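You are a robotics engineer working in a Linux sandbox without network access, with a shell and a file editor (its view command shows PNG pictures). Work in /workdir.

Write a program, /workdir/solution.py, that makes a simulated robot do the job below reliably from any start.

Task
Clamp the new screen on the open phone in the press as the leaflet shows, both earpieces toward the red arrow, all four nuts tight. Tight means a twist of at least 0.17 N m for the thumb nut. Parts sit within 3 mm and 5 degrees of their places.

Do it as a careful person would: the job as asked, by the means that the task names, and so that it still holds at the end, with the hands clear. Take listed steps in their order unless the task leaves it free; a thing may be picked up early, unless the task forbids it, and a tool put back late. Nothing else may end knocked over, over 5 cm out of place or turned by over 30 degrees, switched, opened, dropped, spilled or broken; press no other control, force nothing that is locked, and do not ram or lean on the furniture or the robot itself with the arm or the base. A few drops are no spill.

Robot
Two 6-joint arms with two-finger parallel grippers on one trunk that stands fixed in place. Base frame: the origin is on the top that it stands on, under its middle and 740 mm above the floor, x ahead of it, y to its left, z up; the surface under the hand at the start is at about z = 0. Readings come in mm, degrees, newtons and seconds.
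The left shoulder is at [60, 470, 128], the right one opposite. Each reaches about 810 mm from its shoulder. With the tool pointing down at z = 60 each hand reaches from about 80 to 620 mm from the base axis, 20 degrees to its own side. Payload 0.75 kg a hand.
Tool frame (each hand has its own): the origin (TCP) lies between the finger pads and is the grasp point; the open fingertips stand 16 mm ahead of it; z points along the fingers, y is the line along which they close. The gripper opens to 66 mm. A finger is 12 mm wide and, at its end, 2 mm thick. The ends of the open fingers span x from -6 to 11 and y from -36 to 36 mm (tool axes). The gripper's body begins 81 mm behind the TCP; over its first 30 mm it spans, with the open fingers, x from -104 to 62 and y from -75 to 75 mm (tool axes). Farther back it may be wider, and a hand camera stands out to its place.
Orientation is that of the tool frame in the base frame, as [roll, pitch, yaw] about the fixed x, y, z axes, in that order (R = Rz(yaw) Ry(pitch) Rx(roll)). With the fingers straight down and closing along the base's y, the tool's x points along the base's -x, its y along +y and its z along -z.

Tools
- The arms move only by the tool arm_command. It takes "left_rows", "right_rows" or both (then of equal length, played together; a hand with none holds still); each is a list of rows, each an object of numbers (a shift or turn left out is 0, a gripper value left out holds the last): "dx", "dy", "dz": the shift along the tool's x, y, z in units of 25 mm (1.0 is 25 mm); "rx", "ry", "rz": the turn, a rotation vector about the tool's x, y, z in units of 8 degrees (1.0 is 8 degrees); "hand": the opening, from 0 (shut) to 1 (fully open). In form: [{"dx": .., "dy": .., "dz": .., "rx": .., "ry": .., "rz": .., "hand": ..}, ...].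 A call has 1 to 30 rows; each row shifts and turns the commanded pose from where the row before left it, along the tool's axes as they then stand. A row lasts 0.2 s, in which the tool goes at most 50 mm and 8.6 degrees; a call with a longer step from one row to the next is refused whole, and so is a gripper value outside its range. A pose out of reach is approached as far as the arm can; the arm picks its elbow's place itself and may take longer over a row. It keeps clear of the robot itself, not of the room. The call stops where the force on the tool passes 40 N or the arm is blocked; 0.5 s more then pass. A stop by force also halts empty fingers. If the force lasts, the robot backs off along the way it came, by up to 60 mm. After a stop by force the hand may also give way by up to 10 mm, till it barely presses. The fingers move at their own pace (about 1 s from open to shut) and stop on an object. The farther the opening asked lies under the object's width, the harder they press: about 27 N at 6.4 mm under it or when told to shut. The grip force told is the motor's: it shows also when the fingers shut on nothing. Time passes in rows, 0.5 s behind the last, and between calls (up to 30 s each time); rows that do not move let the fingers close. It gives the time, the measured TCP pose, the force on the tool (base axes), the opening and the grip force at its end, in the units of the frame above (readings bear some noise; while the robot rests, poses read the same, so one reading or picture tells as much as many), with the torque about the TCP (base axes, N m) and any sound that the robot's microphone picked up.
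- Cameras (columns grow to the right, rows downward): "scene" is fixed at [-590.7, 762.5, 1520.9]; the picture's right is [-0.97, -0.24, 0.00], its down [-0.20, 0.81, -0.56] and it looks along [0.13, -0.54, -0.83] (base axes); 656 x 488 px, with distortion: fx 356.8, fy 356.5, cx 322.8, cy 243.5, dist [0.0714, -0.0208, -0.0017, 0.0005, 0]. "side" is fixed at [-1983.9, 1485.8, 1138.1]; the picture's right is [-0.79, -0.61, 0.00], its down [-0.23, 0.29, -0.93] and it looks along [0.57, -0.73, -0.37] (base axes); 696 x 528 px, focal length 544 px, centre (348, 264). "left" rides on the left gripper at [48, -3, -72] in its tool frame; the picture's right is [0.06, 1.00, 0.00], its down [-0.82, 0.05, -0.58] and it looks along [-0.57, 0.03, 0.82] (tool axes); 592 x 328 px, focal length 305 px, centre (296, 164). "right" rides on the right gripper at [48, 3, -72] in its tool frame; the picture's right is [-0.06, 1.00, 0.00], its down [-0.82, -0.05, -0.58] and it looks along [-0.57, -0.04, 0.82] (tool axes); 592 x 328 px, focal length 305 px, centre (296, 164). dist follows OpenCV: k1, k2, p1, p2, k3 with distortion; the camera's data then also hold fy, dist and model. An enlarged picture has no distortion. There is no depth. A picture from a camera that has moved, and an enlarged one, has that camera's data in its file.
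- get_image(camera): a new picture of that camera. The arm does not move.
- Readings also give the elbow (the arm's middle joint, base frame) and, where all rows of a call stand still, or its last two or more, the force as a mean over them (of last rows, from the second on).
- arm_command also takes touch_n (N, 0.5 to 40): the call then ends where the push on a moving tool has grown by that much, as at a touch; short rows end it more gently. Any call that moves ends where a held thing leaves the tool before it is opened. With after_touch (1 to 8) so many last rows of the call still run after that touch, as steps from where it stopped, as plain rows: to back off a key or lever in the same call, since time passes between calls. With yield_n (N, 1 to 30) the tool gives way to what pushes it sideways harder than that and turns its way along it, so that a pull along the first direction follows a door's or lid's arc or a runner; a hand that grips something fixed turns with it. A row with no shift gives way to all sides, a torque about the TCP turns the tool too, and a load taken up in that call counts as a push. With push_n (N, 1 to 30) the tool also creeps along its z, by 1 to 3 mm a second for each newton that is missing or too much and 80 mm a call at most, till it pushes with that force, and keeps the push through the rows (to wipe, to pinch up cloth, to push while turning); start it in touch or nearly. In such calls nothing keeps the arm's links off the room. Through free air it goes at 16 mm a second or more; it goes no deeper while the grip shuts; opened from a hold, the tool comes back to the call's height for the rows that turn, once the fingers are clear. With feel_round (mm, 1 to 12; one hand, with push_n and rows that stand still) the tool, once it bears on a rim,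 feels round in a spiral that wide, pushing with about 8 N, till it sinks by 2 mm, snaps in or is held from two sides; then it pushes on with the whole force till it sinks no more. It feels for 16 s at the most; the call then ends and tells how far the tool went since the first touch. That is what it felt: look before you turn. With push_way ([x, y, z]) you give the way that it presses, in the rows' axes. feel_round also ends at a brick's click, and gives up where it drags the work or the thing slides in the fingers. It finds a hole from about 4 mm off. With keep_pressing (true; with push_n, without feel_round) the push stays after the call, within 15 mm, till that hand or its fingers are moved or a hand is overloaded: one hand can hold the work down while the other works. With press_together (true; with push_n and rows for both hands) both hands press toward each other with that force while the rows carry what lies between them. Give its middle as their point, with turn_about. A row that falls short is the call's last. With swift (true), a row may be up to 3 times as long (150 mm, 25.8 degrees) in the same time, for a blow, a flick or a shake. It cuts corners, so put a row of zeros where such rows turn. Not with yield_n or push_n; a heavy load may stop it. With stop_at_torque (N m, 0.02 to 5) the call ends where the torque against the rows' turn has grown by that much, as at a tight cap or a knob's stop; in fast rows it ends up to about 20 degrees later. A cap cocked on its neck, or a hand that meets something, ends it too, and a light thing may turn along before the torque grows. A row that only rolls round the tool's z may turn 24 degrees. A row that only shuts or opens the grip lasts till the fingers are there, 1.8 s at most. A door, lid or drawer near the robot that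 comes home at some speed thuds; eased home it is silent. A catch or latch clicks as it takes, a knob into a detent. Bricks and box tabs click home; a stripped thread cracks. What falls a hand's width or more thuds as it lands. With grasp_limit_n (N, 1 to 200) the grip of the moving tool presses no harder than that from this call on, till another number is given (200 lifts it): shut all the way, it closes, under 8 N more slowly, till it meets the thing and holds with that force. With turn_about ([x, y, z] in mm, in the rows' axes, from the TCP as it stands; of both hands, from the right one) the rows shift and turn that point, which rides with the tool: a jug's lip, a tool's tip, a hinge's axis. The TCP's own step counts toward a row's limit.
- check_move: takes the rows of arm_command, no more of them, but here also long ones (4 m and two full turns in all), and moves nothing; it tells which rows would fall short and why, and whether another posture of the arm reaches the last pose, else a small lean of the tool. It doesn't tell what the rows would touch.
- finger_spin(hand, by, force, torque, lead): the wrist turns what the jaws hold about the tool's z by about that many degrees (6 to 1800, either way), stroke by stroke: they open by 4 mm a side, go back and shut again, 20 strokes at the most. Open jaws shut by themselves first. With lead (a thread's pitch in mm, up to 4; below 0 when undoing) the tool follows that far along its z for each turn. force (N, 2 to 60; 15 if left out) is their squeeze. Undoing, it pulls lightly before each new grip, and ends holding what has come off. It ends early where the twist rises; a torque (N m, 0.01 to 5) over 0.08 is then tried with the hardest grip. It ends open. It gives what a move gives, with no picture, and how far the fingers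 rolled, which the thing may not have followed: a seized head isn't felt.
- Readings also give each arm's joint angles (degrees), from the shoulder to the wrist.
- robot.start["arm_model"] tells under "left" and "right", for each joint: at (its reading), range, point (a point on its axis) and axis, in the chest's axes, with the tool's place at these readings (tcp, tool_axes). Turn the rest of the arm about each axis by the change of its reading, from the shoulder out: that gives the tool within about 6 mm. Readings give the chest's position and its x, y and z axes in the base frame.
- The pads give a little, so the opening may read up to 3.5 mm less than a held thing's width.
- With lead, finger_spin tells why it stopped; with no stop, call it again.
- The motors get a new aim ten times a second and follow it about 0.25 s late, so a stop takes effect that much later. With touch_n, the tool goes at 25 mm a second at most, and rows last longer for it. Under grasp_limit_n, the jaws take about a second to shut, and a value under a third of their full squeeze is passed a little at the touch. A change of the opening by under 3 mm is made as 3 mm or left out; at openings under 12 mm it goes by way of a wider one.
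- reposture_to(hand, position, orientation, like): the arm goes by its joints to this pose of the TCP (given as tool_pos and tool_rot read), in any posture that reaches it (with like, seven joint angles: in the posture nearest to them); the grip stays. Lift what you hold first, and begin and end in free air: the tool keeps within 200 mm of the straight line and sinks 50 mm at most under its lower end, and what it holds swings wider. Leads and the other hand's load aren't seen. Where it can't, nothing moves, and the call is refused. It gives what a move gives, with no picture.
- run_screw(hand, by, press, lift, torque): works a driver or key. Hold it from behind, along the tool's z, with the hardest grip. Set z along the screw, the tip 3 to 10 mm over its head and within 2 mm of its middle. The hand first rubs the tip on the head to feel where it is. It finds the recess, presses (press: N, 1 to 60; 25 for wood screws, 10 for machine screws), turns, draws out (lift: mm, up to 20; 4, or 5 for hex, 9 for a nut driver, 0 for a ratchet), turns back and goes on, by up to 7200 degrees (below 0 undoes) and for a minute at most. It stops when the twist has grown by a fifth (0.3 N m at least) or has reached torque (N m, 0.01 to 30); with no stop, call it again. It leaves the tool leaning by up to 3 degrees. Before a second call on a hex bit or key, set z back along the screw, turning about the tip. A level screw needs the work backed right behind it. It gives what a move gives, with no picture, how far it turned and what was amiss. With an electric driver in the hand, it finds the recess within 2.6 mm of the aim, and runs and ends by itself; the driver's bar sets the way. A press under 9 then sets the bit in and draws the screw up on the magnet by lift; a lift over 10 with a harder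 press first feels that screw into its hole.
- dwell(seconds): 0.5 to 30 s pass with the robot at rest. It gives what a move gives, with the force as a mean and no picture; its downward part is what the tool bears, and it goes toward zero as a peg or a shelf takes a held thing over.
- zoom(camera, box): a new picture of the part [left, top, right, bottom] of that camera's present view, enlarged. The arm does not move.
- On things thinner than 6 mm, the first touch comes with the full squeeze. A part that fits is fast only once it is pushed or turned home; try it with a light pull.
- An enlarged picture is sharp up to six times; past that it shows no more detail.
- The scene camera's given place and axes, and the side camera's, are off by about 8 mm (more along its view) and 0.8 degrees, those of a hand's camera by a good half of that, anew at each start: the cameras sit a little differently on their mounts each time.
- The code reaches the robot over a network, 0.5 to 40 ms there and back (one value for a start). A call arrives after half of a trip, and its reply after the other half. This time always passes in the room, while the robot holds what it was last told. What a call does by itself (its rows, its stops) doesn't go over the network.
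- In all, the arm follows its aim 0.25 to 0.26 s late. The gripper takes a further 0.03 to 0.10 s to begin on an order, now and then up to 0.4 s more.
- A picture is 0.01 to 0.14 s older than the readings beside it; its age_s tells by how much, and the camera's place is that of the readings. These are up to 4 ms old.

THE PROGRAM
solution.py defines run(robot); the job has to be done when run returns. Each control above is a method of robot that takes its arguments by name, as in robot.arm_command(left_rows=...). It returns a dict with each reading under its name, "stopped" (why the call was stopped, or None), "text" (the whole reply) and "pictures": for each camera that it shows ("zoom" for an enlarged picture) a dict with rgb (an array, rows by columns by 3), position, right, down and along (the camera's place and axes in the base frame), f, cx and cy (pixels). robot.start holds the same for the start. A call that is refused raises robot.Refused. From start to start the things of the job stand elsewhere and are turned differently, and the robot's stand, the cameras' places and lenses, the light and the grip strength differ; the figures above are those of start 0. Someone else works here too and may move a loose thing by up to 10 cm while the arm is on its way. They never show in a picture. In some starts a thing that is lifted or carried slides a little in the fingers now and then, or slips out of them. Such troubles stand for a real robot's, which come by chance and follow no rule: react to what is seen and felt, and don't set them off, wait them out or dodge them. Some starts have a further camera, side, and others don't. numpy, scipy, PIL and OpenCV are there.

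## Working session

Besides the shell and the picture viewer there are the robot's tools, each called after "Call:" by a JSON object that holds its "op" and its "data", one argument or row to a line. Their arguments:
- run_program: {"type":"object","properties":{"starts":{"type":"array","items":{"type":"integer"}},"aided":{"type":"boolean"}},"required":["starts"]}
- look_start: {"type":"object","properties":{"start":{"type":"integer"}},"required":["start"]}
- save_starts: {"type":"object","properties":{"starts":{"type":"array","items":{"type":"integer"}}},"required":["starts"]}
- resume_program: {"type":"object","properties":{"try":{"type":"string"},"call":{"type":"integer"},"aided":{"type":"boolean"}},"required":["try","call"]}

Start 0 reads:
clock: 0.0
left_tool_pos: [396.2, 470.5, 237.5]
left_tool_rot: [180.0, -0.6, 180.0]
left_contact_force: [0.2, 0.2, -0.4]
left_ft_torque: [-0.04, -0.03, 0.02]
left_opening: 65.9
left_finger_force: 0.1
left_joint angles: [-0.1, -4.0, 0.0, 92.9, 0.0, 91.7, -0.2]
left_elbow: [98.1, 470.1, 431.1]
right_tool_pos: [338.7, -246.6, 241.2]
right_tool_rot: [-179.6, -0.4, -179.9]
right_contact_force: [-0.3, -0.1, 0.5]
right_ft_torque: [0.02, 0.02, 0.0]
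right_opening: 65.9
right_finger_force: 0.0
right_joint angles: [38.8, 0.0, 0.0, 87.6, -0.1, 93.0, 38.7]
right_elbow: [105.8, -433.0, 428.0]
chest position: [-0.1, -0.1, 128.1]
chest axes: [[1.0, 0.0, 0.0], [0.0, 1.0, 0.0], [0.0, 0.0, 1.0]]
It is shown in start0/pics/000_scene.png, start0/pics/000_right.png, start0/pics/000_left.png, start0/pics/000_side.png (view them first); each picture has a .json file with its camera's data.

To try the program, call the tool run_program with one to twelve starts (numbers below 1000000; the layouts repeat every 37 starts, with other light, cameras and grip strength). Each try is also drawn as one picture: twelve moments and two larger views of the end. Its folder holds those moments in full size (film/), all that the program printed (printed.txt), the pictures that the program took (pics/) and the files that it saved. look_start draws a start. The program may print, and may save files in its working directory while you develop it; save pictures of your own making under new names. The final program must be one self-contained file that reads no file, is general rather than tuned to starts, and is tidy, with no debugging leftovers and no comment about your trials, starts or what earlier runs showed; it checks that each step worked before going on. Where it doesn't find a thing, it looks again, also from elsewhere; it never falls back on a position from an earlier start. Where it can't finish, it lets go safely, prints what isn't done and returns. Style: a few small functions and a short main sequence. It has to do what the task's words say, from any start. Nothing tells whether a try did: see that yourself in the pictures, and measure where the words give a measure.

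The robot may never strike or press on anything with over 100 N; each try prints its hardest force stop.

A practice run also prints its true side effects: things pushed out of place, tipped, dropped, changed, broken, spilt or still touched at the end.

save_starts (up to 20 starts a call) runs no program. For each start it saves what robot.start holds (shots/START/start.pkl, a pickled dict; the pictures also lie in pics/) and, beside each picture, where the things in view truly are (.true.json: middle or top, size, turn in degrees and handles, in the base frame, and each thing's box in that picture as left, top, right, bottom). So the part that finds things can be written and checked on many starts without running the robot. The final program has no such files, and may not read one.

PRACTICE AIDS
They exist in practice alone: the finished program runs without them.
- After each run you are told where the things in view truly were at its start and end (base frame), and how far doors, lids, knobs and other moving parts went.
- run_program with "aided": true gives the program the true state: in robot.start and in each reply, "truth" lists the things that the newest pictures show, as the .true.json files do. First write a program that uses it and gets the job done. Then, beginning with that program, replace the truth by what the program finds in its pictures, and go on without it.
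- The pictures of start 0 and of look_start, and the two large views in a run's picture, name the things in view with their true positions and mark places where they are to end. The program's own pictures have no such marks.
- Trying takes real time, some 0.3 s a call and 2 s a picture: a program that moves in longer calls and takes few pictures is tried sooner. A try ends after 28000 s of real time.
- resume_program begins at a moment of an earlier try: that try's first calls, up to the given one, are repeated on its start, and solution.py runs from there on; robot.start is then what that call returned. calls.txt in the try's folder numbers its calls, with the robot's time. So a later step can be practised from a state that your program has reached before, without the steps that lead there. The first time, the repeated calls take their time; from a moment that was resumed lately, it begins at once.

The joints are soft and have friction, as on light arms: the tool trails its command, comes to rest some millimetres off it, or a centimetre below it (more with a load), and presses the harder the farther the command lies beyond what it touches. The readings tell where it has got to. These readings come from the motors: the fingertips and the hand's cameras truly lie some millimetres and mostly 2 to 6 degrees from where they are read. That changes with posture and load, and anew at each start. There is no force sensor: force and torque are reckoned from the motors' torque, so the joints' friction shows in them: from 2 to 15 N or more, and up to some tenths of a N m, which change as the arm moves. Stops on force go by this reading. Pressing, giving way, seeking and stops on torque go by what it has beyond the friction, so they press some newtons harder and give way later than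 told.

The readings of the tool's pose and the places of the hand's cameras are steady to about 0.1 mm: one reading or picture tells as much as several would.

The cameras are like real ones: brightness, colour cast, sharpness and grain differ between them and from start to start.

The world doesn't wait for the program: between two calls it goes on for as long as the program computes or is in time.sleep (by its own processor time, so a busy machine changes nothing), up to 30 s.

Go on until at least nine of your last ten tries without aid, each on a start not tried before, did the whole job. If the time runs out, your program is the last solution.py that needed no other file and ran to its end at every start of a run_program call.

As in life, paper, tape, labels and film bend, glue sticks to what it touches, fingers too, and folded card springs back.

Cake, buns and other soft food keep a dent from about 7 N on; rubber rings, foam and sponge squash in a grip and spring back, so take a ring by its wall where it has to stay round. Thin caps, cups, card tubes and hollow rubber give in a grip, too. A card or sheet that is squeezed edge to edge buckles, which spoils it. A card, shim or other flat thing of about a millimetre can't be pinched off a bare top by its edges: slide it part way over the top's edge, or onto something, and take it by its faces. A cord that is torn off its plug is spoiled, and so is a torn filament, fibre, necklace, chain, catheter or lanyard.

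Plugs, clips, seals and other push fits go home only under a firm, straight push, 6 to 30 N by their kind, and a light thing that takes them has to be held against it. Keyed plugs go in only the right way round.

```bash
cd /workdir; ls -laR . | head -50; for f in start0/pics/*.json; do echo $f; cat $f; echo; done; nproc; python -V
```

```text
.:
total 16
drwxr-xr-x  4 agent agent 4096 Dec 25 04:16 .
drwxr-xr-x 22 root  root  4096 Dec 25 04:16 ..
drwxr-xr-x  2 agent agent 4096 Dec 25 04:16 pics
drwxr-xr-x  3 agent agent 4096 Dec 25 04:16 start0

./pics:
total 8
drwxr-xr-x 2 agent agent 4096 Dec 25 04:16 .
drwxr-xr-x 4 agent agent 4096 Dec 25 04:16 ..

./start0:
total 12
drwxr-xr-x 3 agent agent 4096 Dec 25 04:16 .
drwxr-xr-x 4 agent agent 4096 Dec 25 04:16 ..
drwxr-xr-x 2 agent agent 4096 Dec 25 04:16 pics

./start0/pics:
total 1356
drwxr-xr-x 2 agent agent   4096 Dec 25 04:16 .
drwxr-xr-x 3 agent agent   4096 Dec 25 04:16 ..
-rw-r--r-- 1 agent agent    192 Jan  1  1970 000_left.json
-rw-r--r-- 1 agent agent 192743 Jan  1  1970 000_left.png
-rw-r--r-- 1 agent agent    196 Jan  1  1970 000_right.json
-rw-r--r-- 1 agent agent 242409 Jan  1  1970 000_right.png
-rw-r--r-- 1 agent agent    276 Jan  1  1970 000_scene.json
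-rw-r--r-- 1 agent agent 425248 Jan  1  1970 000_scene.png
-rw-r--r-- 1 agent agent    199 Jan  1  1970 000_side.json
-rw-r--r-- 1 agent agent 493557 Jan  1  1970 000_side.png
start0/pics/000_left.json
{"position": [349.1, 468.6, 309.7], "right": [-0.0583, 0.9983, 0.001], "down": [0.8221, 0.0475, 0.5673], "along": [0.5663, 0.034, -0.8235], "f": 305.3, "cx": 296.0, "cy": 164.0, "age_s": 0.02}
start0/pics/000_right.json
{"position": [291.5, -243.1, 313.1], "right": [0.0595, 0.9982, -0.0075], "down": [0.8203, -0.0447, 0.5701], "along": [0.5688, -0.04, -0.8215], "f": 305.3, "cx": 296.0, "cy": 164.0, "age_s": 0.048}
start0/pics/000_scene.json
{"position": [-590.7, 762.5, 1520.9], "right": [-0.9705, -0.241, 0.0], "down": [-0.2001, 0.8057, -0.5575], "along": [0.1344, -0.5411, -0.8302], "f": 356.8, "cx": 322.8, "cy": 243.5, "fy": 356.5, "dist": [0.0714, -0.0208, -0.0017, 0.0005, 0], "model": "radial", "age_s": 0.118}
start0/pics/000_side.json
{"position": [-1983.9, 1485.8, 1138.1], "right": [-0.7889, -0.6145, 0.0], "down": [-0.2273, 0.2918, -0.9291], "along": [0.571, -0.7329, -0.3699], "f": 543.6, "cx": 348.0, "cy": 264.0, "age_s": 0.064}
2
Python 3.13.15
```

View /workdir/start0/pics/000_scene.png

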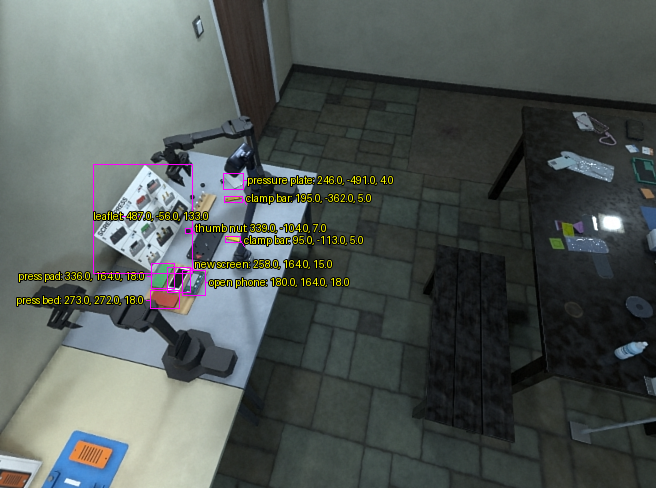

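View /workdir/start0/pics/000_right.png

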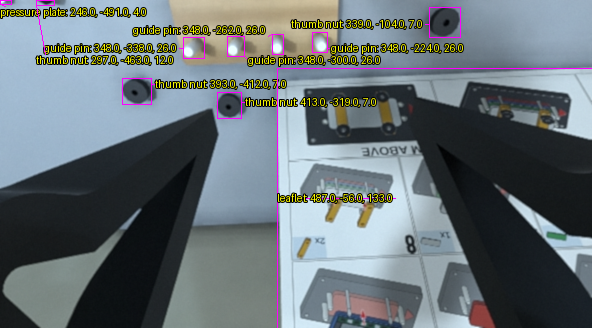

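View /workdir/start0/pics/000_left.png

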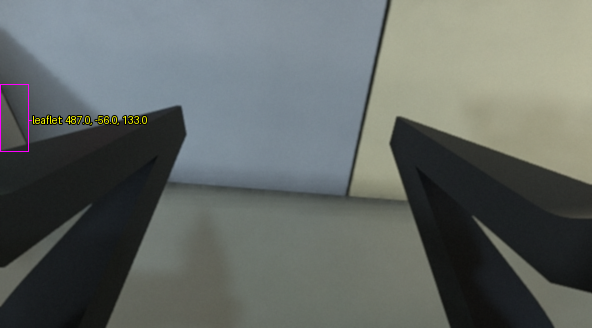

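View /workdir/start0/pics/000_side.png

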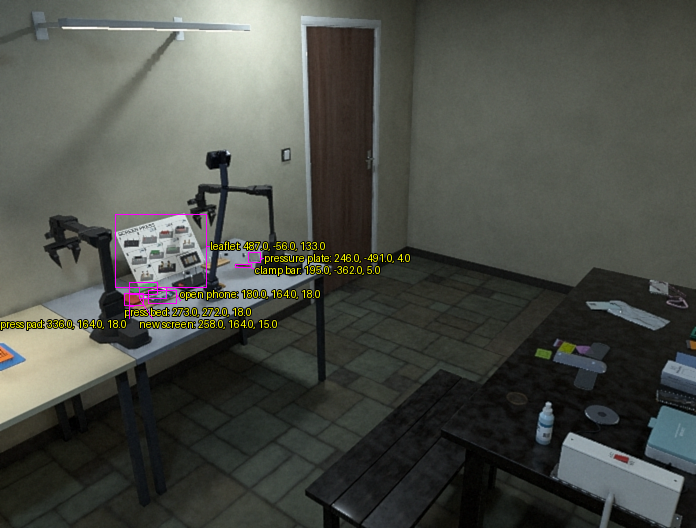

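Call:
{"op": "save_starts", "data": {
  "starts": [0,1,2,3,4,5,6,7,8,9,10,11,12,13,14,15,16,17,18,19]
}}

```text
shots/0: start.pkl, pics/000_scene.true.json, pics/000_right.true.json, pics/000_left.true.json, pics/000_side.true.json
shots/1: start.pkl, pics/000_scene.true.json, pics/000_right.true.json, pics/000_left.true.json, pics/000_side.true.json
shots/2: start.pkl, pics/000_scene.true.json, pics/000_right.true.json, pics/000_left.true.json, pics/000_side.true.json
shots/3: start.pkl, pics/000_scene.true.json, pics/000_right.true.json, pics/000_left.true.json, pics/000_side.true.json
shots/4: start.pkl, pics/000_scene.true.json, pics/000_right.true.json, pics/000_left.true.json, pics/000_side.true.json
shots/5: start.pkl, pics/000_scene.true.json, pics/000_right.true.json, pics/000_left.true.json, pics/000_side.true.json
shots/6: start.pkl, pics/000_scene.true.json, pics/000_right.true.json, pics/000_left.true.json, pics/000_side.true.json
shots/7: start.pkl, pics/000_scene.true.json, pics/000_right.true.json, pics/000_left.true.json, pics/000_side.true.json
shots/8: start.pkl, pics/000_scene.true.json, pics/000_right.true.json, pics/000_left.true.json, pics/000_side.true.json
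shots/9: start.pkl, pics/000_scene.true.json, pics/000_right.true.json, pics/000_left.true.json, pics/000_side.true.json
shots/10: start.pkl, pics/000_scene.true.json, pics/000_right.true.json, pics/000_left.true.json, pics/000_side.true.json
shots/11: start.pkl, pics/000_scene.true.json, pics/000_right.true.json, pics/000_left.true.json, pics/000_side.true.json
shots/12: start.pkl, pics/000_scene.true.json, pics/000_right.true.json, pics/000_left.true.json, pics/000_side.true.json
shots/13: start.pkl, pics/000_scene.true.json, pics/000_right.true.json, pics/000_left.true.json, pics/000_side.true.json
shots/14: start.pkl, pics/000_scene.true.json, pics/000_right.true.json, pics/000_left.true.json, pics/000_side.true.json
shots/15: start.pkl, pics/000_scene.true.json, pics/000_right.true.json, pics/000_left.true.json, pics/000_side.true.json
shots/16: start.pkl, pics/000_scene.true.json, pics/000_right.true.json, pics/000_left.true.json, pics/000_side.true.json
shots/17: start.pkl, pics/000_scene.true.json, pics/000_right.true.json, pics/000_left.true.json, pics/000_side.true.json
shots/18: start.pkl, pics/000_scene.true.json, pics/000_right.true.json, pics/000_left.true.json, pics/000_side.true.json
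shots/19: start.pkl, pics/000_scene.true.json, pics/000_right.true.json, pics/000_left.true.json, pics/000_side.true.json
```

```bash
cd /workdir; ls -R shots | head -40; for f in shots/0/pics/*.true.json; do echo $f; cat $f; echo; done; python -c "
import pickle
d=pickle.load(open('shots/0/start.pkl','rb'))
for k,v in d.items():
    if k!='pictures': print(k,':',v)
for k,v in d['pictures'].items(): print(k,{a:b for a,b in v.items() if a!='rgb'})
"
```

```text
shots:
0
1
10
11
12
13
14
15
16
17
18
19
2
3
4
5
6
7
8
9

shots/0:
pics
start.pkl

shots/0/pics:
000_left.json
000_left.png
000_left.true.json
000_right.json
000_right.png
000_right.true.json
000_scene.json
000_scene.png
000_scene.true.json
000_side.json
000_side.png
000_side.true.json

shots/0/pics/000_left.true.json
{"time_s": 0.0, "things": [{"name": "press bed", "centre": [273.0, 272.0, 18.0], "size": [122.0, 58.0, 8.0], "yaw": 0.0, "tilt": 0, "foot_top_z": [14.0, 22.0]}, {"name": "open phone", "centre": [180.0, 164.0, 18.0], "size": [122.0, 58.0, 8.0], "yaw": -90.0, "tilt": 0, "foot_top_z": [14.0, 22.0]}, {"name": "new screen", "centre": [258.0, 164.0, 15.0], "size": [122.0, 58.0, 3.0], "yaw": -90.0, "tilt": 0, "foot_top_z": [14.0, 17.0]}, {"name": "press pad", "centre": [336.0, 164.0, 18.0], "size": [122.0, 58.0, 8.0], "yaw": -90.0, "tilt": 0, "foot_top_z": [14.0, 22.0]}, {"name": "pressure plate", "centre": [246.0, -491.0, 4.0], "size": [122.0, 58.0, 8.0], "yaw": 142.0, "tilt": 0, "foot_top_z": [0.0, 8.0]}, {"name": "guide pin", "centre": [348.0, -224.0, 26.0], "size": [10.0, 10.0, 44.0], "yaw": 90.0, "tilt": 0, "foot_top_z": [4.0, 48.0]}, {"name": "guide pin", "centre": [348.0, -262.0, 26.0], "size": [10.0, 10.0, 44.0], "yaw": 90.0, "tilt": 0, "foot_top_z": [4.0, 48.0]}, {"name": "guide pin", "centre": [348.0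, -300.0, 26.0], "size": [10.0, 10.0, 44.0], "yaw": 90.0, "tilt": 0, "foot_top_z": [4.0, 48.0]}, {"name": "guide pin", "centre": [348.0, -338.0, 26.0], "size": [10.0, 10.0, 44.0], "yaw": 90.0, "tilt": 0, "foot_top_z": [4.0, 48.0]}, {"name": "clamp bar", "centre": [95.0, -113.0, 5.0], "size": [18.0, 90.0, 10.0], "yaw": -93.0, "tilt": 0, "foot_top_z": [0.0, 10.0]}, {"name": "clamp bar", "centre": [195.0, -362.0, 5.0], "size": [18.0, 90.0, 10.0], "yaw": -63.0, "tilt": 0, "foot_top_z": [0.0, 10.0]}, {"name": "thumb nut", "centre": [339.0, -104.0, 7.0], "size": [25.0, 25.0, 14.0], "yaw": 98.0, "tilt": 0, "foot_top_z": [0.0, 14.0]}, {"name": "thumb nut", "centre": [297.0, -463.0, 12.0], "size": [25.0, 25.0, 14.0], "yaw": -33.0, "tilt": 90, "foot_top_z": [-5.0, 28.0]}, {"name": "thumb nut", "centre": [413.0, -319.0, 7.0], "size": [25.0, 25.0, 14.0], "yaw": -62.0, "tilt": 0, "foot_top_z": [0.0, 14.0]}, {"name": "thumb nut", "centre": [393.0, -412.0, 7.0], "size": [25.0, 25.0, 14.0], "yaw": 10.0, "tilt": 0, "foot_top_z": [0.0, 14.0]}, {"name": "leaflet", "centre": [487.0, -56.0, 133.0], "size": [420.0, 193.0, 265.0], "yaw": -90.0, "tilt": 0, "foot_top_z": [0.0, 265.0], "box": [0, 84, 28, 151]}]}
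shots/0/pics/000_right.true.json
{"time_s": 0.0, "things": [{"name": "press bed", "centre": [273.0, 272.0, 18.0], "size": [122.0, 58.0, 8.0], "yaw": 0.0, "tilt": 0, "foot_top_z": [14.0, 22.0]}, {"name": "open phone", "centre": [180.0, 164.0, 18.0], "size": [122.0, 58.0, 8.0], "yaw": -90.0, "tilt": 0, "foot_top_z": [14.0, 22.0]}, {"name": "new screen", "centre": [258.0, 164.0, 15.0], "size": [122.0, 58.0, 3.0], "yaw": -90.0, "tilt": 0, "foot_top_z": [14.0, 17.0]}, {"name": "press pad", "centre": [336.0, 164.0, 18.0], "size": [122.0, 58.0, 8.0], "yaw": -90.0, "tilt": 0, "foot_top_z": [14.0, 22.0]}, {"name": "pressure plate", "centre": [246.0, -491.0, 4.0], "size": [122.0, 58.0, 8.0], "yaw": 142.0, "tilt": 0, "foot_top_z": [0.0, 8.0], "box": [0, 0, 11, 4]}, {"name": "guide pin", "centre": [348.0, -224.0, 26.0], "size": [10.0, 10.0, 44.0], "yaw": 90.0, "tilt": 0, "foot_top_z": [4.0, 48.0], "box": [312, 32, 327, 52]}, {"name": "guide pin", "centre": [348.0, -262.0, 26.0], "size": [10.0, 10.0, 44.0], "yaw": 90.0, "tilt": 0, "foot_top_z": [4.0, 48.0], "box": [272, 34, 283, 54]}, {"name": "guide pin", "centre": [348.0, -300.0, 26.0], "size": [10.0, 10.0, 44.0], "yaw": 90.0, "tilt": 0, "foot_top_z": [4.0, 48.0], "box": [227, 36, 244, 56]}, {"name": "guide pin", "centre": [348.0, -338.0, 26.0], "size": [10.0, 10.0, 44.0], "yaw": 90.0, "tilt": 0, "foot_top_z": [4.0, 48.0], "box": [183, 37, 204, 58]}, {"name": "clamp bar", "centre": [95.0, -113.0, 5.0], "size": [18.0, 90.0, 10.0], "yaw": -93.0, "tilt": 0, "foot_top_z": [0.0, 10.0]}, {"name": "clamp bar", "centre": [195.0, -362.0, 5.0], "size": [18.0, 90.0, 10.0], "yaw": -63.0, "tilt": 0, "foot_top_z": [0.0, 10.0]}, {"name": "thumb nut", "centre": [339.0, -104.0, 7.0], "size": [25.0, 25.0, 14.0], "yaw": 98.0, "tilt": 0, "foot_top_z":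 [0.0, 14.0], "box": [429, 7, 460, 37]}, {"name": "thumb nut", "centre": [297.0, -463.0, 12.0], "size": [25.0, 25.0, 14.0], "yaw": -33.0, "tilt": 90, "foot_top_z": [-5.0, 28.0], "box": [36, 0, 54, 5]}, {"name": "thumb nut", "centre": [413.0, -319.0, 7.0], "size": [25.0, 25.0, 14.0], "yaw": -62.0, "tilt": 0, "foot_top_z": [0.0, 14.0], "box": [217, 92, 241, 118]}, {"name": "thumb nut", "centre": [393.0, -412.0, 7.0], "size": [25.0, 25.0, 14.0], "yaw": 10.0, "tilt": 0, "foot_top_z": [0.0, 14.0], "box": [122, 78, 151, 104]}, {"name": "leaflet", "centre": [487.0, -56.0, 133.0], "size": [420.0, 193.0, 265.0], "yaw": -90.0, "tilt": 0, "foot_top_z": [0.0, 265.0], "box": [277, 68, 592, 328]}]}
shots/0/pics/000_scene.true.json
{"time_s": 0.0, "things": [{"name": "press bed", "centre": [273.0, 272.0, 18.0], "size": [122.0, 58.0, 8.0], "yaw": 0.0, "tilt": 0, "foot_top_z": [14.0, 22.0], "box": [150, 290, 179, 308]}, {"name": "open phone", "centre": [180.0, 164.0, 18.0], "size": [122.0, 58.0, 8.0], "yaw": -90.0, "tilt": 0, "foot_top_z": [14.0, 22.0], "box": [182, 270, 205, 295]}, {"name": "new screen", "centre": [258.0, 164.0, 15.0], "size": [122.0, 58.0, 3.0], "yaw": -90.0, "tilt": 0, "foot_top_z": [14.0, 17.0], "box": [167, 267, 190, 292]}, {"name": "press pad", "centre": [336.0, 164.0, 18.0], "size": [122.0, 58.0, 8.0], "yaw": -90.0, "tilt": 0, "foot_top_z": [14.0, 22.0], "box": [151, 263, 174, 288]}, {"name": "pressure plate", "centre": [246.0, -491.0, 4.0], "size": [122.0, 58.0, 8.0], "yaw": 142.0, "tilt": 0, "foot_top_z": [0.0, 8.0], "box": [223, 173, 243, 189]}, {"name": "guide pin", "centre": [348.0, -224.0, 26.0], "size": [10.0, 10.0, 44.0], "yaw": 90.0, "tilt": 0, "foot_top_z": [4.0, 48.0]}, {"name": "guide pin", "centre": [348.0, -262.0, 26.0], "size": [10.0, 10.0, 44.0], "yaw":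 90.0, "tilt": 0, "foot_top_z": [4.0, 48.0]}, {"name": "guide pin", "centre": [348.0, -300.0, 26.0], "size": [10.0, 10.0, 44.0], "yaw": 90.0, "tilt": 0, "foot_top_z": [4.0, 48.0]}, {"name": "guide pin", "centre": [348.0, -338.0, 26.0], "size": [10.0, 10.0, 44.0], "yaw": 90.0, "tilt": 0, "foot_top_z": [4.0, 48.0]}, {"name": "clamp bar", "centre": [95.0, -113.0, 5.0], "size": [18.0, 90.0, 10.0], "yaw": -93.0, "tilt": 0, "foot_top_z": [0.0, 10.0], "box": [225, 236, 240, 242]}, {"name": "clamp bar", "centre": [195.0, -362.0, 5.0], "size": [18.0, 90.0, 10.0], "yaw": -63.0, "tilt": 0, "foot_top_z": [0.0, 10.0], "box": [224, 196, 242, 202]}, {"name": "thumb nut", "centre": [339.0, -104.0, 7.0], "size": [25.0, 25.0, 14.0], "yaw": 98.0, "tilt": 0, "foot_top_z": [0.0, 14.0], "box": [185, 228, 191, 233]}, {"name": "thumb nut", "centre": [297.0, -463.0, 12.0], "size": [25.0, 25.0, 14.0], "yaw": -33.0, "tilt": 90, "foot_top_z": [-5.0, 28.0]}, {"name": "thumb nut", "centre": [413.0, -319.0, 7.0], "size": [25.0, 25.0, 14.0], "yaw": -62.0, "tilt": 0, "foot_top_z": [0.0, 14.0]}, {"name": "thumb nut", "centre": [393.0, -412.0, 7.0], "size": [25.0, 25.0, 14.0], "yaw": 10.0, "tilt": 0, "foot_top_z": [0.0, 14.0]}, {"name": "leaflet", "centre": [487.0, -56.0, 133.0], "size": [420.0, 193.0, 265.0], "yaw": -90.0, "tilt": 0, "foot_top_z": [0.0, 265.0], "box": [93, 164, 192, 273]}]}
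shots/0/pics/000_side.true.json
{"time_s": 0.0, "things": [{"name": "press bed", "centre": [273.0, 272.0, 18.0], "size": [122.0, 58.0, 8.0], "yaw": 0.0, "tilt": 0, "foot_top_z": [14.0, 22.0], "box": [124, 293, 143, 305]}, {"name": "open phone", "centre": [180.0, 164.0, 18.0], "size": [122.0, 58.0, 8.0], "yaw": -90.0, "tilt": 0, "foot_top_z": [14.0, 22.0], "box": [148, 290, 176, 303]}, {"name": "new screen", "centre": [258.0, 164.0, 15.0], "size": [122.0, 58.0, 3.0], "yaw": -90.0, "tilt": 0, "foot_top_z": [14.0, 17.0], "box": [139, 287, 166, 298]}, {"name": "press pad", "centre": [336.0, 164.0, 18.0], "size": [122.0, 58.0, 8.0], "yaw": -90.0, "tilt": 0, "foot_top_z": [14.0, 22.0], "box": [129, 282, 157, 294]}, {"name": "pressure plate", "centre": [246.0, -491.0, 4.0], "size": [122.0, 58.0, 8.0], "yaw": 142.0, "tilt": 0, "foot_top_z": [0.0, 8.0], "box": [248, 252, 260, 262]}, {"name": "guide pin", "centre": [348.0, -224.0, 26.0], "size": [10.0, 10.0, 44.0], "yaw": 90.0, "tilt": 0, "foot_top_z": [4.0, 48.0]}, {"name": "guide pin", "centre": [348.0, -262.0, 26.0], "size": [10.0, 10.0, 44.0], "yaw": 90.0, "tilt": 0, "foot_top_z": [4.0, 48.0]}, {"name": "guide pin", "centre": [348.0, -300.0, 26.0], "size": [10.0, 10.0, 44.0], "yaw": 90.0, "tilt": 0, "foot_top_z": [4.0, 48.0]}, {"name": "guide pin", "centre": [348.0, -338.0, 26.0], "size": [10.0, 10.0, 44.0], "yaw": 90.0, "tilt": 0, "foot_top_z": [4.0, 48.0]}, {"name": "clamp bar", "centre": [95.0, -113.0, 5.0], "size": [18.0, 90.0, 10.0], "yaw": -93.0, "tilt": 0, "foot_top_z": [0.0, 10.0]}, {"name": "clamp bar", "centre": [195.0, -362.0, 5.0], "size": [18.0, 90.0, 10.0], "yaw": -63.0, "tilt": 0, "foot_top_z": [0.0, 10.0], "box": [235, 264, 251, 267]}, {"name": "thumb nut", "centre": [339.0, -104.0, 7.0], "size": [25.0, 25.0, 14.0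], "yaw": 98.0, "tilt": 0, "foot_top_z": [0.0, 14.0]}, {"name": "thumb nut", "centre": [297.0, -463.0, 12.0], "size": [25.0, 25.0, 14.0], "yaw": -33.0, "tilt": 90, "foot_top_z": [-5.0, 28.0]}, {"name": "thumb nut", "centre": [413.0, -319.0, 7.0], "size": [25.0, 25.0, 14.0], "yaw": -62.0, "tilt": 0, "foot_top_z": [0.0, 14.0]}, {"name": "thumb nut", "centre": [393.0, -412.0, 7.0], "size": [25.0, 25.0, 14.0], "yaw": 10.0, "tilt": 0, "foot_top_z": [0.0, 14.0]}, {"name": "leaflet", "centre": [487.0, -56.0, 133.0], "size": [420.0, 193.0, 265.0], "yaw": -90.0, "tilt": 0, "foot_top_z": [0.0, 265.0], "box": [115, 214, 206, 287]}]}
stopped : None
text : clock: 0.0
left_tool_pos: [396.2, 470.5, 237.5]
left_tool_rot: [180.0, -0.6, 180.0]
left_contact_force: [0.2, 0.2, -0.4]
left_ft_torque: [-0.04, -0.03, 0.02]
left_opening: 65.9
left_finger_force: 0.1
left_joint angles: [-0.1, -4.0, 0.0, 92.9, 0.0, 91.7, -0.2]
left_elbow: [98.1, 470.1, 431.1]
right_tool_pos: [338.7, -246.6, 241.2]
right_tool_rot: [-179.6, -0.4, -179.9]
right_contact_force: [-0.3, -0.1, 0.5]
right_ft_torque: [0.02, 0.02, 0.0]
right_opening: 65.9
right_finger_force: 0.0
right_joint angles: [38.8, 0.0, 0.0, 87.6, -0.1, 93.0, 38.7]
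right_elbow: [105.8, -433.0, 428.0]
chest position: [-0.1, -0.1, 128.1]
chest axes: [[1.0, 0.0, 0.0], [0.0, 1.0, 0.0], [0.0, 0.0, 1.0]]
clock : 0.0
left_tool_pos : [396.2, 470.5, 237.5]
left_tool_rot : [180.0, -0.6, 180.0]
left_contact_force : [0.2, 0.2, -0.4]
left_ft_torque : [-0.04, -0.03, 0.02]
left_opening : 65.9
left_finger_force : 0.1
left_joint angles : [-0.1, -4.0, 0.0, 92.9, 0.0, 91.7, -0.2]
left_elbow : [98.1, 470.1, 431.1]
right_tool_pos : [338.7, -246.6, 241.2]
right_tool_rot : [-179.6, -0.4, -179.9]
right_contact_force : [-0.3, -0.1, 0.5]
right_ft_torque : [0.02, 0.02, 0.0]
right_opening : 65.9
right_finger_force : 0.0
right_joint angles : [38.8, 0.0, 0.0, 87.6, -0.1, 93.0, 38.7]
right_elbow : [105.8, -433.0, 428.0]
chest position : [-0.1, -0.1, 128.1]
chest axes : [[1.0, 0.0, 0.0], [0.0, 1.0, 0.0], [0.0, 0.0, 1.0]]
arm_model : {'left': {'at': [-0.11, -4.03, 0.0, 92.93, 0.03, 91.71, -0.18], 'range': [[-175.0, 175.0], [-104.0, 70.0], [0.0, 0.0], [2.0, 178.0], [-175.0, 175.0], [-105.0, 126.0], [-175.0, 175.0]], 'point': [[60.0, 470.0, -48.0], [60.0, 470.0, 0.0], [60.0, 470.0, 0.0], [98.3, 470.1, 303.5], [298.3, 470.4, 307.3], [398.2, 470.6, 309.2], [397.1, 470.6, 204.5]], 'axis': [[0.0, 0.0, -1.0], [-0.0018, 1.0, 0.0], [0.0, 0.0, 0.0], [-0.0018, 1.0, 0.0], [-0.9998, -0.0018, -0.0192], [-0.0018, 1.0, -0.0006], [0.0106, 0.0006, 0.9999]], 'slides': [False, False, False, False, False, False, False], 'tcp': [396.2, 470.5, 109.5], 'tool_axes': [[-1.0, 0.0006, 0.0098], [0.0006, 1.0, -0.0006], [-0.0098, -0.0006, -1.0]]}, 'right': {'at': [38.81, -0.02, 0.0, 87.6, -0.08, 93.04, 38.67], 'range': [[-175.0, 175.0], [-104.0, 70.0], [0.0, 0.0], [2.0, 178.0], [-175.0, 175.0], [-105.0, 126.0], [-175.0, 175.0]], 'point': [[60.0, -470.0, -48.0], [60.0, -470.0, 0.0], [60.0, -470.0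, 0.0], [106.3, -432.8, 300.1], [262.0, -307.5, 308.5], [339.9, -244.9, 312.8], [339.1, -245.7, 208.0]], 'axis': [[0.0, 0.0, 1.0], [-0.6267, 0.7793, 0.0], [0.0, 0.0, 0.0], [-0.6267, 0.7793, 0.0], [0.7786, 0.6261, 0.0423], [-0.6266, 0.7793, -0.0013], [-0.0076, -0.0078, -0.9999]], 'slides': [False, False, False, False, False, False, False], 'tcp': [338.5, -246.5, 113.0], 'tool_axes': [[-1.0, -0.0014, 0.0068], [-0.0015, 1.0, -0.0078], [-0.0068, -0.0078, -0.9999]]}}
scene {'position': array([-590.7,  762.5, 1520.9]), 'right': array([-0.9705, -0.241 ,  0.    ]), 'down': array([-0.2001,  0.8057, -0.5575]), 'along': array([ 0.1344, -0.5411, -0.8302]), 'f': 356.8, 'cx': 322.8, 'cy': 243.5, 'fy': 356.5, 'dist': array([ 0.0714, -0.0208, -0.0017,  0.0005,  0.    ]), 'model': 'radial', 'age_s': 0.118}
right {'position': array([ 291.5, -243.1,  313.1]), 'right': array([ 0.0595,  0.9982, -0.0075]), 'down': array([ 0.8203, -0.0447,  0.5701]), 'along': array([ 0.5688, -0.04  , -0.8215]), 'f': 305.3, 'cx': 296.0, 'cy': 164.0, 'age_s': 0.048}
left {'position': array([349.1, 468.6, 309.7]), 'right': array([-0.0583,  0.9983,  0.001 ]), 'down': array([0.8221, 0.0475, 0.5673]), 'along': array([ 0.5663,  0.034 , -0.8235]), 'f': 305.3, 'cx': 296.0, 'cy': 164.0, 'age_s': 0.02}
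side {'position': array([-1983.9,  1485.8,  1138.1]), 'right': array([-0.7889, -0.6145,  0.    ]), 'down': array([-0.2273,  0.2918, -0.9291]), 'along': array([ 0.571 , -0.7329, -0.3699]), 'f': 543.6, 'cx': 348.0, 'cy': 264.0, 'age_s': 0.064}
```

```bash
cd /workdir; cat > solution.py <<'EOF'
import numpy as np
from PIL import Image
def run(robot):
    r=robot.zoom(camera="scene", box=[85,155,205,280])
    Image.fromarray(r["pictures"]["zoom"]["rgb"]).save("z1.png")
    print(r["text"]); print({k:v for k,v in r["pictures"]["zoom"].items() if k!="rgb"}, r["pictures"]["zoom"]["rgb"].shape)
    r=robot.zoom(camera="scene", box=[140,160,270,320])
    r=robot.zoom(camera="side", box=[110,205,215,295])
    r=robot.zoom(camera="scene", box=[150,200,250,275])
    r=robot.zoom(camera="scene", box=[130,240,230,315])
    r=robot.zoom(camera="scene", box=[160,150,260,225])
    r=robot.zoom(camera="right", box=[280,60,480,200])
EOF
python - <<'EOF'
from PIL import Image
import json
W=Image.new('RGB',(656*3,488*3))
for i in range(9):
    W.paste(Image.open(f'shots/{i+1}/pics/000_scene.png'),((i%3)*656,(i//3)*488))
W.save('pics/m1.png')
for i in range(20):
    print(i)
    for t in json.load(open(f'shots/{i}/pics/000_scene.true.json'))['things']:
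        if i<8: print('   ',t['name'],t['centre'],t['size'],t['yaw'],t['tilt'])
EOF
```

```text
0
    press bed [273.0, 272.0, 18.0] [122.0, 58.0, 8.0] 0.0 0
    open phone [180.0, 164.0, 18.0] [122.0, 58.0, 8.0] -90.0 0
    new screen [258.0, 164.0, 15.0] [122.0, 58.0, 3.0] -90.0 0
    press pad [336.0, 164.0, 18.0] [122.0, 58.0, 8.0] -90.0 0
    pressure plate [246.0, -491.0, 4.0] [122.0, 58.0, 8.0] 142.0 0
    guide pin [348.0, -224.0, 26.0] [10.0, 10.0, 44.0] 90.0 0
    guide pin [348.0, -262.0, 26.0] [10.0, 10.0, 44.0] 90.0 0
    guide pin [348.0, -300.0, 26.0] [10.0, 10.0, 44.0] 90.0 0
    guide pin [348.0, -338.0, 26.0] [10.0, 10.0, 44.0] 90.0 0
    clamp bar [95.0, -113.0, 5.0] [18.0, 90.0, 10.0] -93.0 0
    clamp bar [195.0, -362.0, 5.0] [18.0, 90.0, 10.0] -63.0 0
    thumb nut [339.0, -104.0, 7.0] [25.0, 25.0, 14.0] 98.0 0
    thumb nut [297.0, -463.0, 12.0] [25.0, 25.0, 14.0] -33.0 90
    thumb nut [413.0, -319.0, 7.0] [25.0, 25.0, 14.0] -62.0 0
    thumb nut [393.0, -412.0, 7.0] [25.0, 25.0, 14.0] 10.0 0
    leaflet [487.0, -56.0, 133.0] [420.0, 193.0, 265.0] -90.0 0
1
    press bed [404.0, 383.0, 18.0] [122.0, 58.0, 8.0] -2.0 0
    open phone [330.0, 264.0, 18.0] [122.0, 58.0, 8.0] -90.0 0
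    new screen [408.0, 264.0, 15.0] [122.0, 58.0, 3.0] -90.0 0
    press pad [486.0, 264.0, 18.0] [122.0, 58.0, 8.0] -90.0 0
    pressure plate [355.0, -127.0, 4.0] [122.0, 58.0, 8.0] -142.0 0
    guide pin [498.0, -124.0, 26.0] [10.0, 10.0, 44.0] 90.0 0
    guide pin [498.0, -162.0, 26.0] [10.0, 10.0, 44.0] 90.0 0
    guide pin [498.0, -200.0, 26.0] [10.0, 10.0, 44.0] 90.0 0
    guide pin [498.0, -238.0, 26.0] [10.0, 10.0, 44.0] 90.0 0
    clamp bar [215.0, -108.0, 5.0] [18.0, 90.0, 10.0] 102.0 0
    clamp bar [248.0, -327.0, 5.0] [18.0, 90.0, 10.0] 149.0 0
    thumb nut [247.0, -99.0, 17.0] [25.0, 25.0, 14.0] -142.0 0
    thumb nut [433.0, -304.0, 7.0] [25.0, 25.0, 14.0] 91.0 0
    thumb nut [493.0, 65.0, 7.0] [25.0, 25.0, 14.0] 109.0 0
    thumb nut [451.0, -68.0, 7.0] [25.0, 25.0, 14.0] 179.0 0
    leaflet [628.0, 53.0, 133.0] [420.0, 193.0, 265.0] -90.0 0
2
    press bed [439.0, 272.0, 17.0] [122.0, 58.0, 8.0] -2.0 7
    open phone [330.0, 163.0, 18.0] [122.0, 58.0, 8.0] -91.0 0
    new screen [408.0, 164.0, 15.0] [122.0, 58.0, 3.0] -90.0 0
    press pad [486.0, 164.0, 18.0] [122.0, 58.0, 8.0] -90.0 0
    pressure plate [210.0, -110.0, 4.0] [122.0, 58.0, 8.0] -174.0 0
    guide pin [498.0, -224.0, 26.0] [10.0, 10.0, 44.0] 90.0 0
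    guide pin [498.0, -262.0, 26.0] [10.0, 10.0, 44.0] 90.0 0
    guide pin [498.0, -300.0, 26.0] [10.0, 10.0, 44.0] 90.0 0
    guide pin [498.0, -338.0, 26.0] [10.0, 10.0, 44.0] 90.0 0
    clamp bar [297.0, -334.0, 5.0] [18.0, 90.0, 10.0] 157.0 0
    clamp bar [366.0, -190.0, 5.0] [18.0, 90.0, 10.0] 119.0 0
    thumb nut [206.0, -236.0, 7.0] [25.0, 25.0, 14.0] -147.0 0
    thumb nut [410.0, -445.0, 7.0] [25.0, 25.0, 14.0] 12.0 0
    thumb nut [360.0, -324.0, 7.0] [25.0, 25.0, 14.0] -94.0 0
    leaflet [637.0, -56.0, 133.0] [420.0, 193.0, 265.0] -90.0 0
3
    press bed [408.0, 374.0, 18.0] [122.0, 58.0, 8.0] 0.0 0
    open phone [330.0, 264.0, 18.0] [122.0, 58.0, 8.0] -90.0 0
    new screen [408.0, 264.0, 15.0] [122.0, 58.0, 3.0] -90.0 0
    press pad [486.0, 264.0, 18.0] [122.0, 58.0, 8.0] -90.0 0
    pressure plate [185.0, 43.0, 4.0] [122.0, 58.0, 8.0] -106.0 0
    guide pin [498.0, -124.0, 26.0] [10.0, 10.0, 44.0] 90.0 0
    guide pin [498.0, -162.0, 26.0] [10.0, 10.0, 44.0] 90.0 0
    guide pin [498.0, -200.0, 26.0] [10.0, 10.0, 44.0] 90.0 0
    guide pin [498.0, -238.0, 26.0] [10.0, 10.0, 44.0] 90.0 0
    clamp bar [242.0, -295.0, 5.0] [18.0, 90.0, 10.0] -175.0 0
    clamp bar [445.0, -34.0, 5.0] [18.0, 90.0, 10.0] 5.0 0
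    thumb nut [323.0, -220.0, 7.0] [25.0, 25.0, 14.0] 130.0 0
    thumb nut [428.0, -286.0, 7.0] [25.0, 25.0, 14.0] 32.0 0
    thumb nut [480.0, -332.0, 7.0] [25.0, 25.0, 14.0] -125.0 0
    thumb nut [194.0, 54.0, 15.0] [25.0, 25.0, 14.0] 166.0 0
    leaflet [633.0, 66.0, 133.0] [420.0, 193.0, 265.0] -90.0 0
4
    press bed [308.0, 374.0, 18.0] [122.0, 58.0, 8.0] 0.0 0
    open phone [230.0, 264.0, 18.0] [122.0, 58.0, 8.0] -90.0 0
    new screen [308.0, 264.0, 15.0] [122.0, 58.0, 3.0] -90.0 0
    press pad [386.0, 264.0, 18.0] [122.0, 58.0, 8.0] -90.0 0
    pressure plate [219.0, -127.0, 4.0] [122.0, 58.0, 8.0] -85.0 0
    guide pin [398.0, -124.0, 26.0] [10.0, 10.0, 44.0] 90.0 0
    guide pin [398.0, -162.0, 26.0] [10.0, 10.0, 44.0] 90.0 0
    guide pin [398.0, -200.0, 26.0] [10.0, 10.0, 44.0] 90.0 0
    guide pin [398.0, -238.0, 26.0] [10.0, 10.0, 44.0] 90.0 0
    clamp bar [167.0, -313.0, 5.0] [18.0, 90.0, 10.0] -7.0 0
    clamp bar [447.0, -311.0, 5.0] [18.0, 90.0, 10.0] -46.0 0
    thumb nut [103.0, -91.0, 7.0] [25.0, 25.0, 14.0] 25.0 0
    thumb nut [344.0, 70.0, 7.0] [25.0, 25.0, 14.0] -26.0 0
    thumb nut [130.0, -207.0, 7.0] [25.0, 25.0, 14.0] -160.0 0
    thumb nut [302.0, -322.0, 7.0] [25.0, 25.0, 14.0] 173.0 0
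    leaflet [531.0, 56.0, 133.0] [420.0, 193.0, 265.0] -89.0 0
5
    press bed [258.0, 274.0, 18.0] [122.0, 58.0, 8.0] 0.0 0
    open phone [182.0, 168.0, 18.0] [122.0, 58.0, 8.0] -90.0 0
    new screen [258.0, 164.0, 15.0] [122.0, 58.0, 3.0] -90.0 0
    press pad [336.0, 164.0, 18.0] [122.0, 58.0, 8.0] -90.0 0
    pressure plate [115.0, -218.0, 4.0] [122.0, 58.0, 8.0] -59.0 0
    guide pin [348.0, -224.0, 26.0] [10.0, 10.0, 44.0] 90.0 0
    guide pin [348.0, -262.0, 26.0] [10.0, 10.0, 44.0] 90.0 0
    guide pin [348.0, -300.0, 26.0] [10.0, 10.0, 44.0] 90.0 0
    guide pin [348.0, -338.0, 26.0] [10.0, 10.0, 44.0] 90.0 0
    clamp bar [398.0, -401.0, 5.0] [18.0, 90.0, 10.0] 6.0 0
    clamp bar [245.0, -469.0, 5.0] [18.0, 90.0, 10.0] 44.0 0
    thumb nut [322.0, -77.0, 7.0] [25.0, 25.0, 14.0] -72.0 0
    leaflet [487.0, -56.0, 133.0] [420.0, 193.0, 265.0] -90.0 0
6
    press bed [258.0, 274.0, 18.0] [122.0, 58.0, 8.0] 0.0 0
    open phone [180.0, 164.0, 18.0] [122.0, 58.0, 8.0] -90.0 0
    new screen [258.0, 164.0, 15.0] [122.0, 58.0, 3.0] -90.0 0
    press pad [336.0, 164.0, 18.0] [122.0, 58.0, 8.0] -90.0 0
    pressure plate [185.0, -240.0, 4.0] [122.0, 58.0, 8.0] 118.0 0
    guide pin [348.0, -224.0, 26.0] [10.0, 10.0, 44.0] 90.0 0
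    guide pin [348.0, -262.0, 26.0] [10.0, 10.0, 44.0] 90.0 0
    guide pin [348.0, -300.0, 26.0] [10.0, 10.0, 44.0] 90.0 0
    guide pin [348.0, -338.0, 26.0] [10.0, 10.0, 44.0] 90.0 0
    clamp bar [333.0, -37.0, 5.0] [18.0, 90.0, 10.0] -42.0 0
    clamp bar [182.0, -368.0, 5.0] [18.0, 90.0, 10.0] 103.0 0
    thumb nut [327.0, -440.0, 7.0] [25.0, 25.0, 14.0] 105.0 0
    thumb nut [98.0, -189.0, 7.0] [25.0, 25.0, 14.0] -138.0 0
    thumb nut [278.0, -399.0, 7.0] [25.0, 25.0, 14.0] 71.0 0
    thumb nut [363.0, -45.0, 7.0] [25.0, 25.0, 14.0] -170.0 0
    leaflet [487.0, -56.0, 133.0] [420.0, 193.0, 265.0] -90.0 0
7
    press bed [380.0, 379.0, 17.0] [122.0, 58.0, 8.0] 4.0 7
    open phone [330.0, 264.0, 18.0] [122.0, 58.0, 8.0] -90.0 0
    new screen [413.0, 260.0, 15.0] [122.0, 58.0, 3.0] -90.0 0
    press pad [486.0, 264.0, 18.0] [122.0, 58.0, 8.0] -90.0 0
    pressure plate [162.0, -16.0, 4.0] [122.0, 58.0, 8.0] 34.0 0
    guide pin [498.0, -124.0, 26.0] [10.0, 10.0, 44.0] 90.0 0
    guide pin [498.0, -162.0, 26.0] [10.0, 10.0, 44.0] 90.0 0
    guide pin [498.0, -200.0, 26.0] [10.0, 10.0, 44.0] 90.0 0
    guide pin [498.0, -238.0, 26.0] [10.0, 10.0, 44.0] 90.0 0
    clamp bar [232.0, -312.0, 5.0] [18.0, 90.0, 10.0] 65.0 0
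    clamp bar [440.0, -340.0, 5.0] [18.0, 90.0, 10.0] 70.0 0
    thumb nut [454.0, 31.0, 7.0] [25.0, 25.0, 14.0] 106.0 0
    thumb nut [287.0, -222.0, 7.0] [25.0, 25.0, 14.0] 63.0 0
    thumb nut [361.0, -263.0, 7.0] [25.0, 25.0, 14.0] 75.0 0
    thumb nut [455.0, -168.0, 21.0] [25.0, 25.0, 14.0] -60.0 0
    leaflet [618.0, -30.0, 133.0] [420.0, 193.0, 265.0] -89.0 0
8
9
10
11
12
13
14
15
16
17
18
19
```

Call:
{"op": "run_program", "data": {
  "starts": [0]
}}

```text
start 0: the program ran to its end; ended at 0 s after 7 calls; force stops 0; side effects: none; picture: runs/002_start0/film.png
truly, at the start (base frame, mm): press bed middle [273.0, 272.0, 18.0], turned 0.0 degrees; open phone middle [180.0, 164.0, 18.0], turned -90.0 degrees; new screen middle [258.0, 164.0, 15.0], turned -90.0 degrees; press pad middle [336.0, 164.0, 18.0], turned -90.0 degrees; pressure plate middle [246.0, -491.0, 4.0], turned 142.0 degrees; guide pin middle [348.0, -224.0, 26.0], turned 90.0 degrees; guide pin middle [348.0, -262.0, 26.0], turned 90.0 degrees; guide pin middle [348.0, -300.0, 26.0], turned 90.0 degrees; guide pin middle [348.0, -338.0, 26.0], turned 90.0 degrees; clamp bar middle [95.0, -113.0, 5.0], turned -93.0 degrees; clamp bar middle [195.0, -362.0, 5.0], turned -63.0 degrees; thumb nut middle [339.0, -104.0, 7.0], turned 98.0 degrees; thumb nut middle [297.0, -463.0, 12.0], turned -33.0 degrees; thumb nut middle [413.0, -319.0, 7.0], turned -62.0 degrees; thumb nut middle [393.0, -412.0, 7.0], turned 10.0 degrees; leaflet middle [487.0, -56.0, 133.0], turned -90.0 degrees
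truly, at the end (base frame, mm): press bed middle [273.0, 272.0, 18.0], turned 0.0 degrees; open phone middle [180.0, 164.0, 18.0], turned -90.0 degrees; new screen middle [258.0, 164.0, 15.0], turned -90.0 degrees; press pad middle [336.0, 164.0, 18.0], turned -90.0 degrees; pressure plate middle [246.0, -491.0, 4.0], turned 142.0 degrees; guide pin middle [348.0, -224.0, 26.0], turned 90.0 degrees; guide pin middle [348.0, -262.0, 26.0], turned 90.0 degrees; guide pin middle [348.0, -300.0, 26.0], turned 90.0 degrees; guide pin middle [348.0, -338.0, 26.0], turned 90.0 degrees; clamp bar middle [95.0, -113.0, 5.0], turned -93.0 degrees; clamp bar middle [195.0, -362.0, 5.0], turned -63.0 degrees; thumb nut middle [339.0, -104.0, 7.0], turned 98.0 degrees; thumb nut middle [297.0, -463.0, 12.0], turned -33.0 degrees; thumb nut middle [413.0, -319.0, 7.0], turned -62.0 degrees; thumb nut middle [393.0, -412.0, 7.0], turned 10.0 degrees; leaflet middle [487.0, -56.0, 133.0], turned -90.0 degrees
3.95 times; it has an f, cx and cy of its own
{'position': array([-590.7,  762.5, 1520.9]), 'right': array([-0.9705, -0.241 ,  0.    ]), 'down': array([-0.2001,  0.8057, -0.5575]), 'along': array([ 0.1344, -0.5411, -0.8302]), 'f': 1409.2, 'cx': 1015.9, 'cy': 345.3, 'age_s': 0.111} (489, 656, 3)
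```

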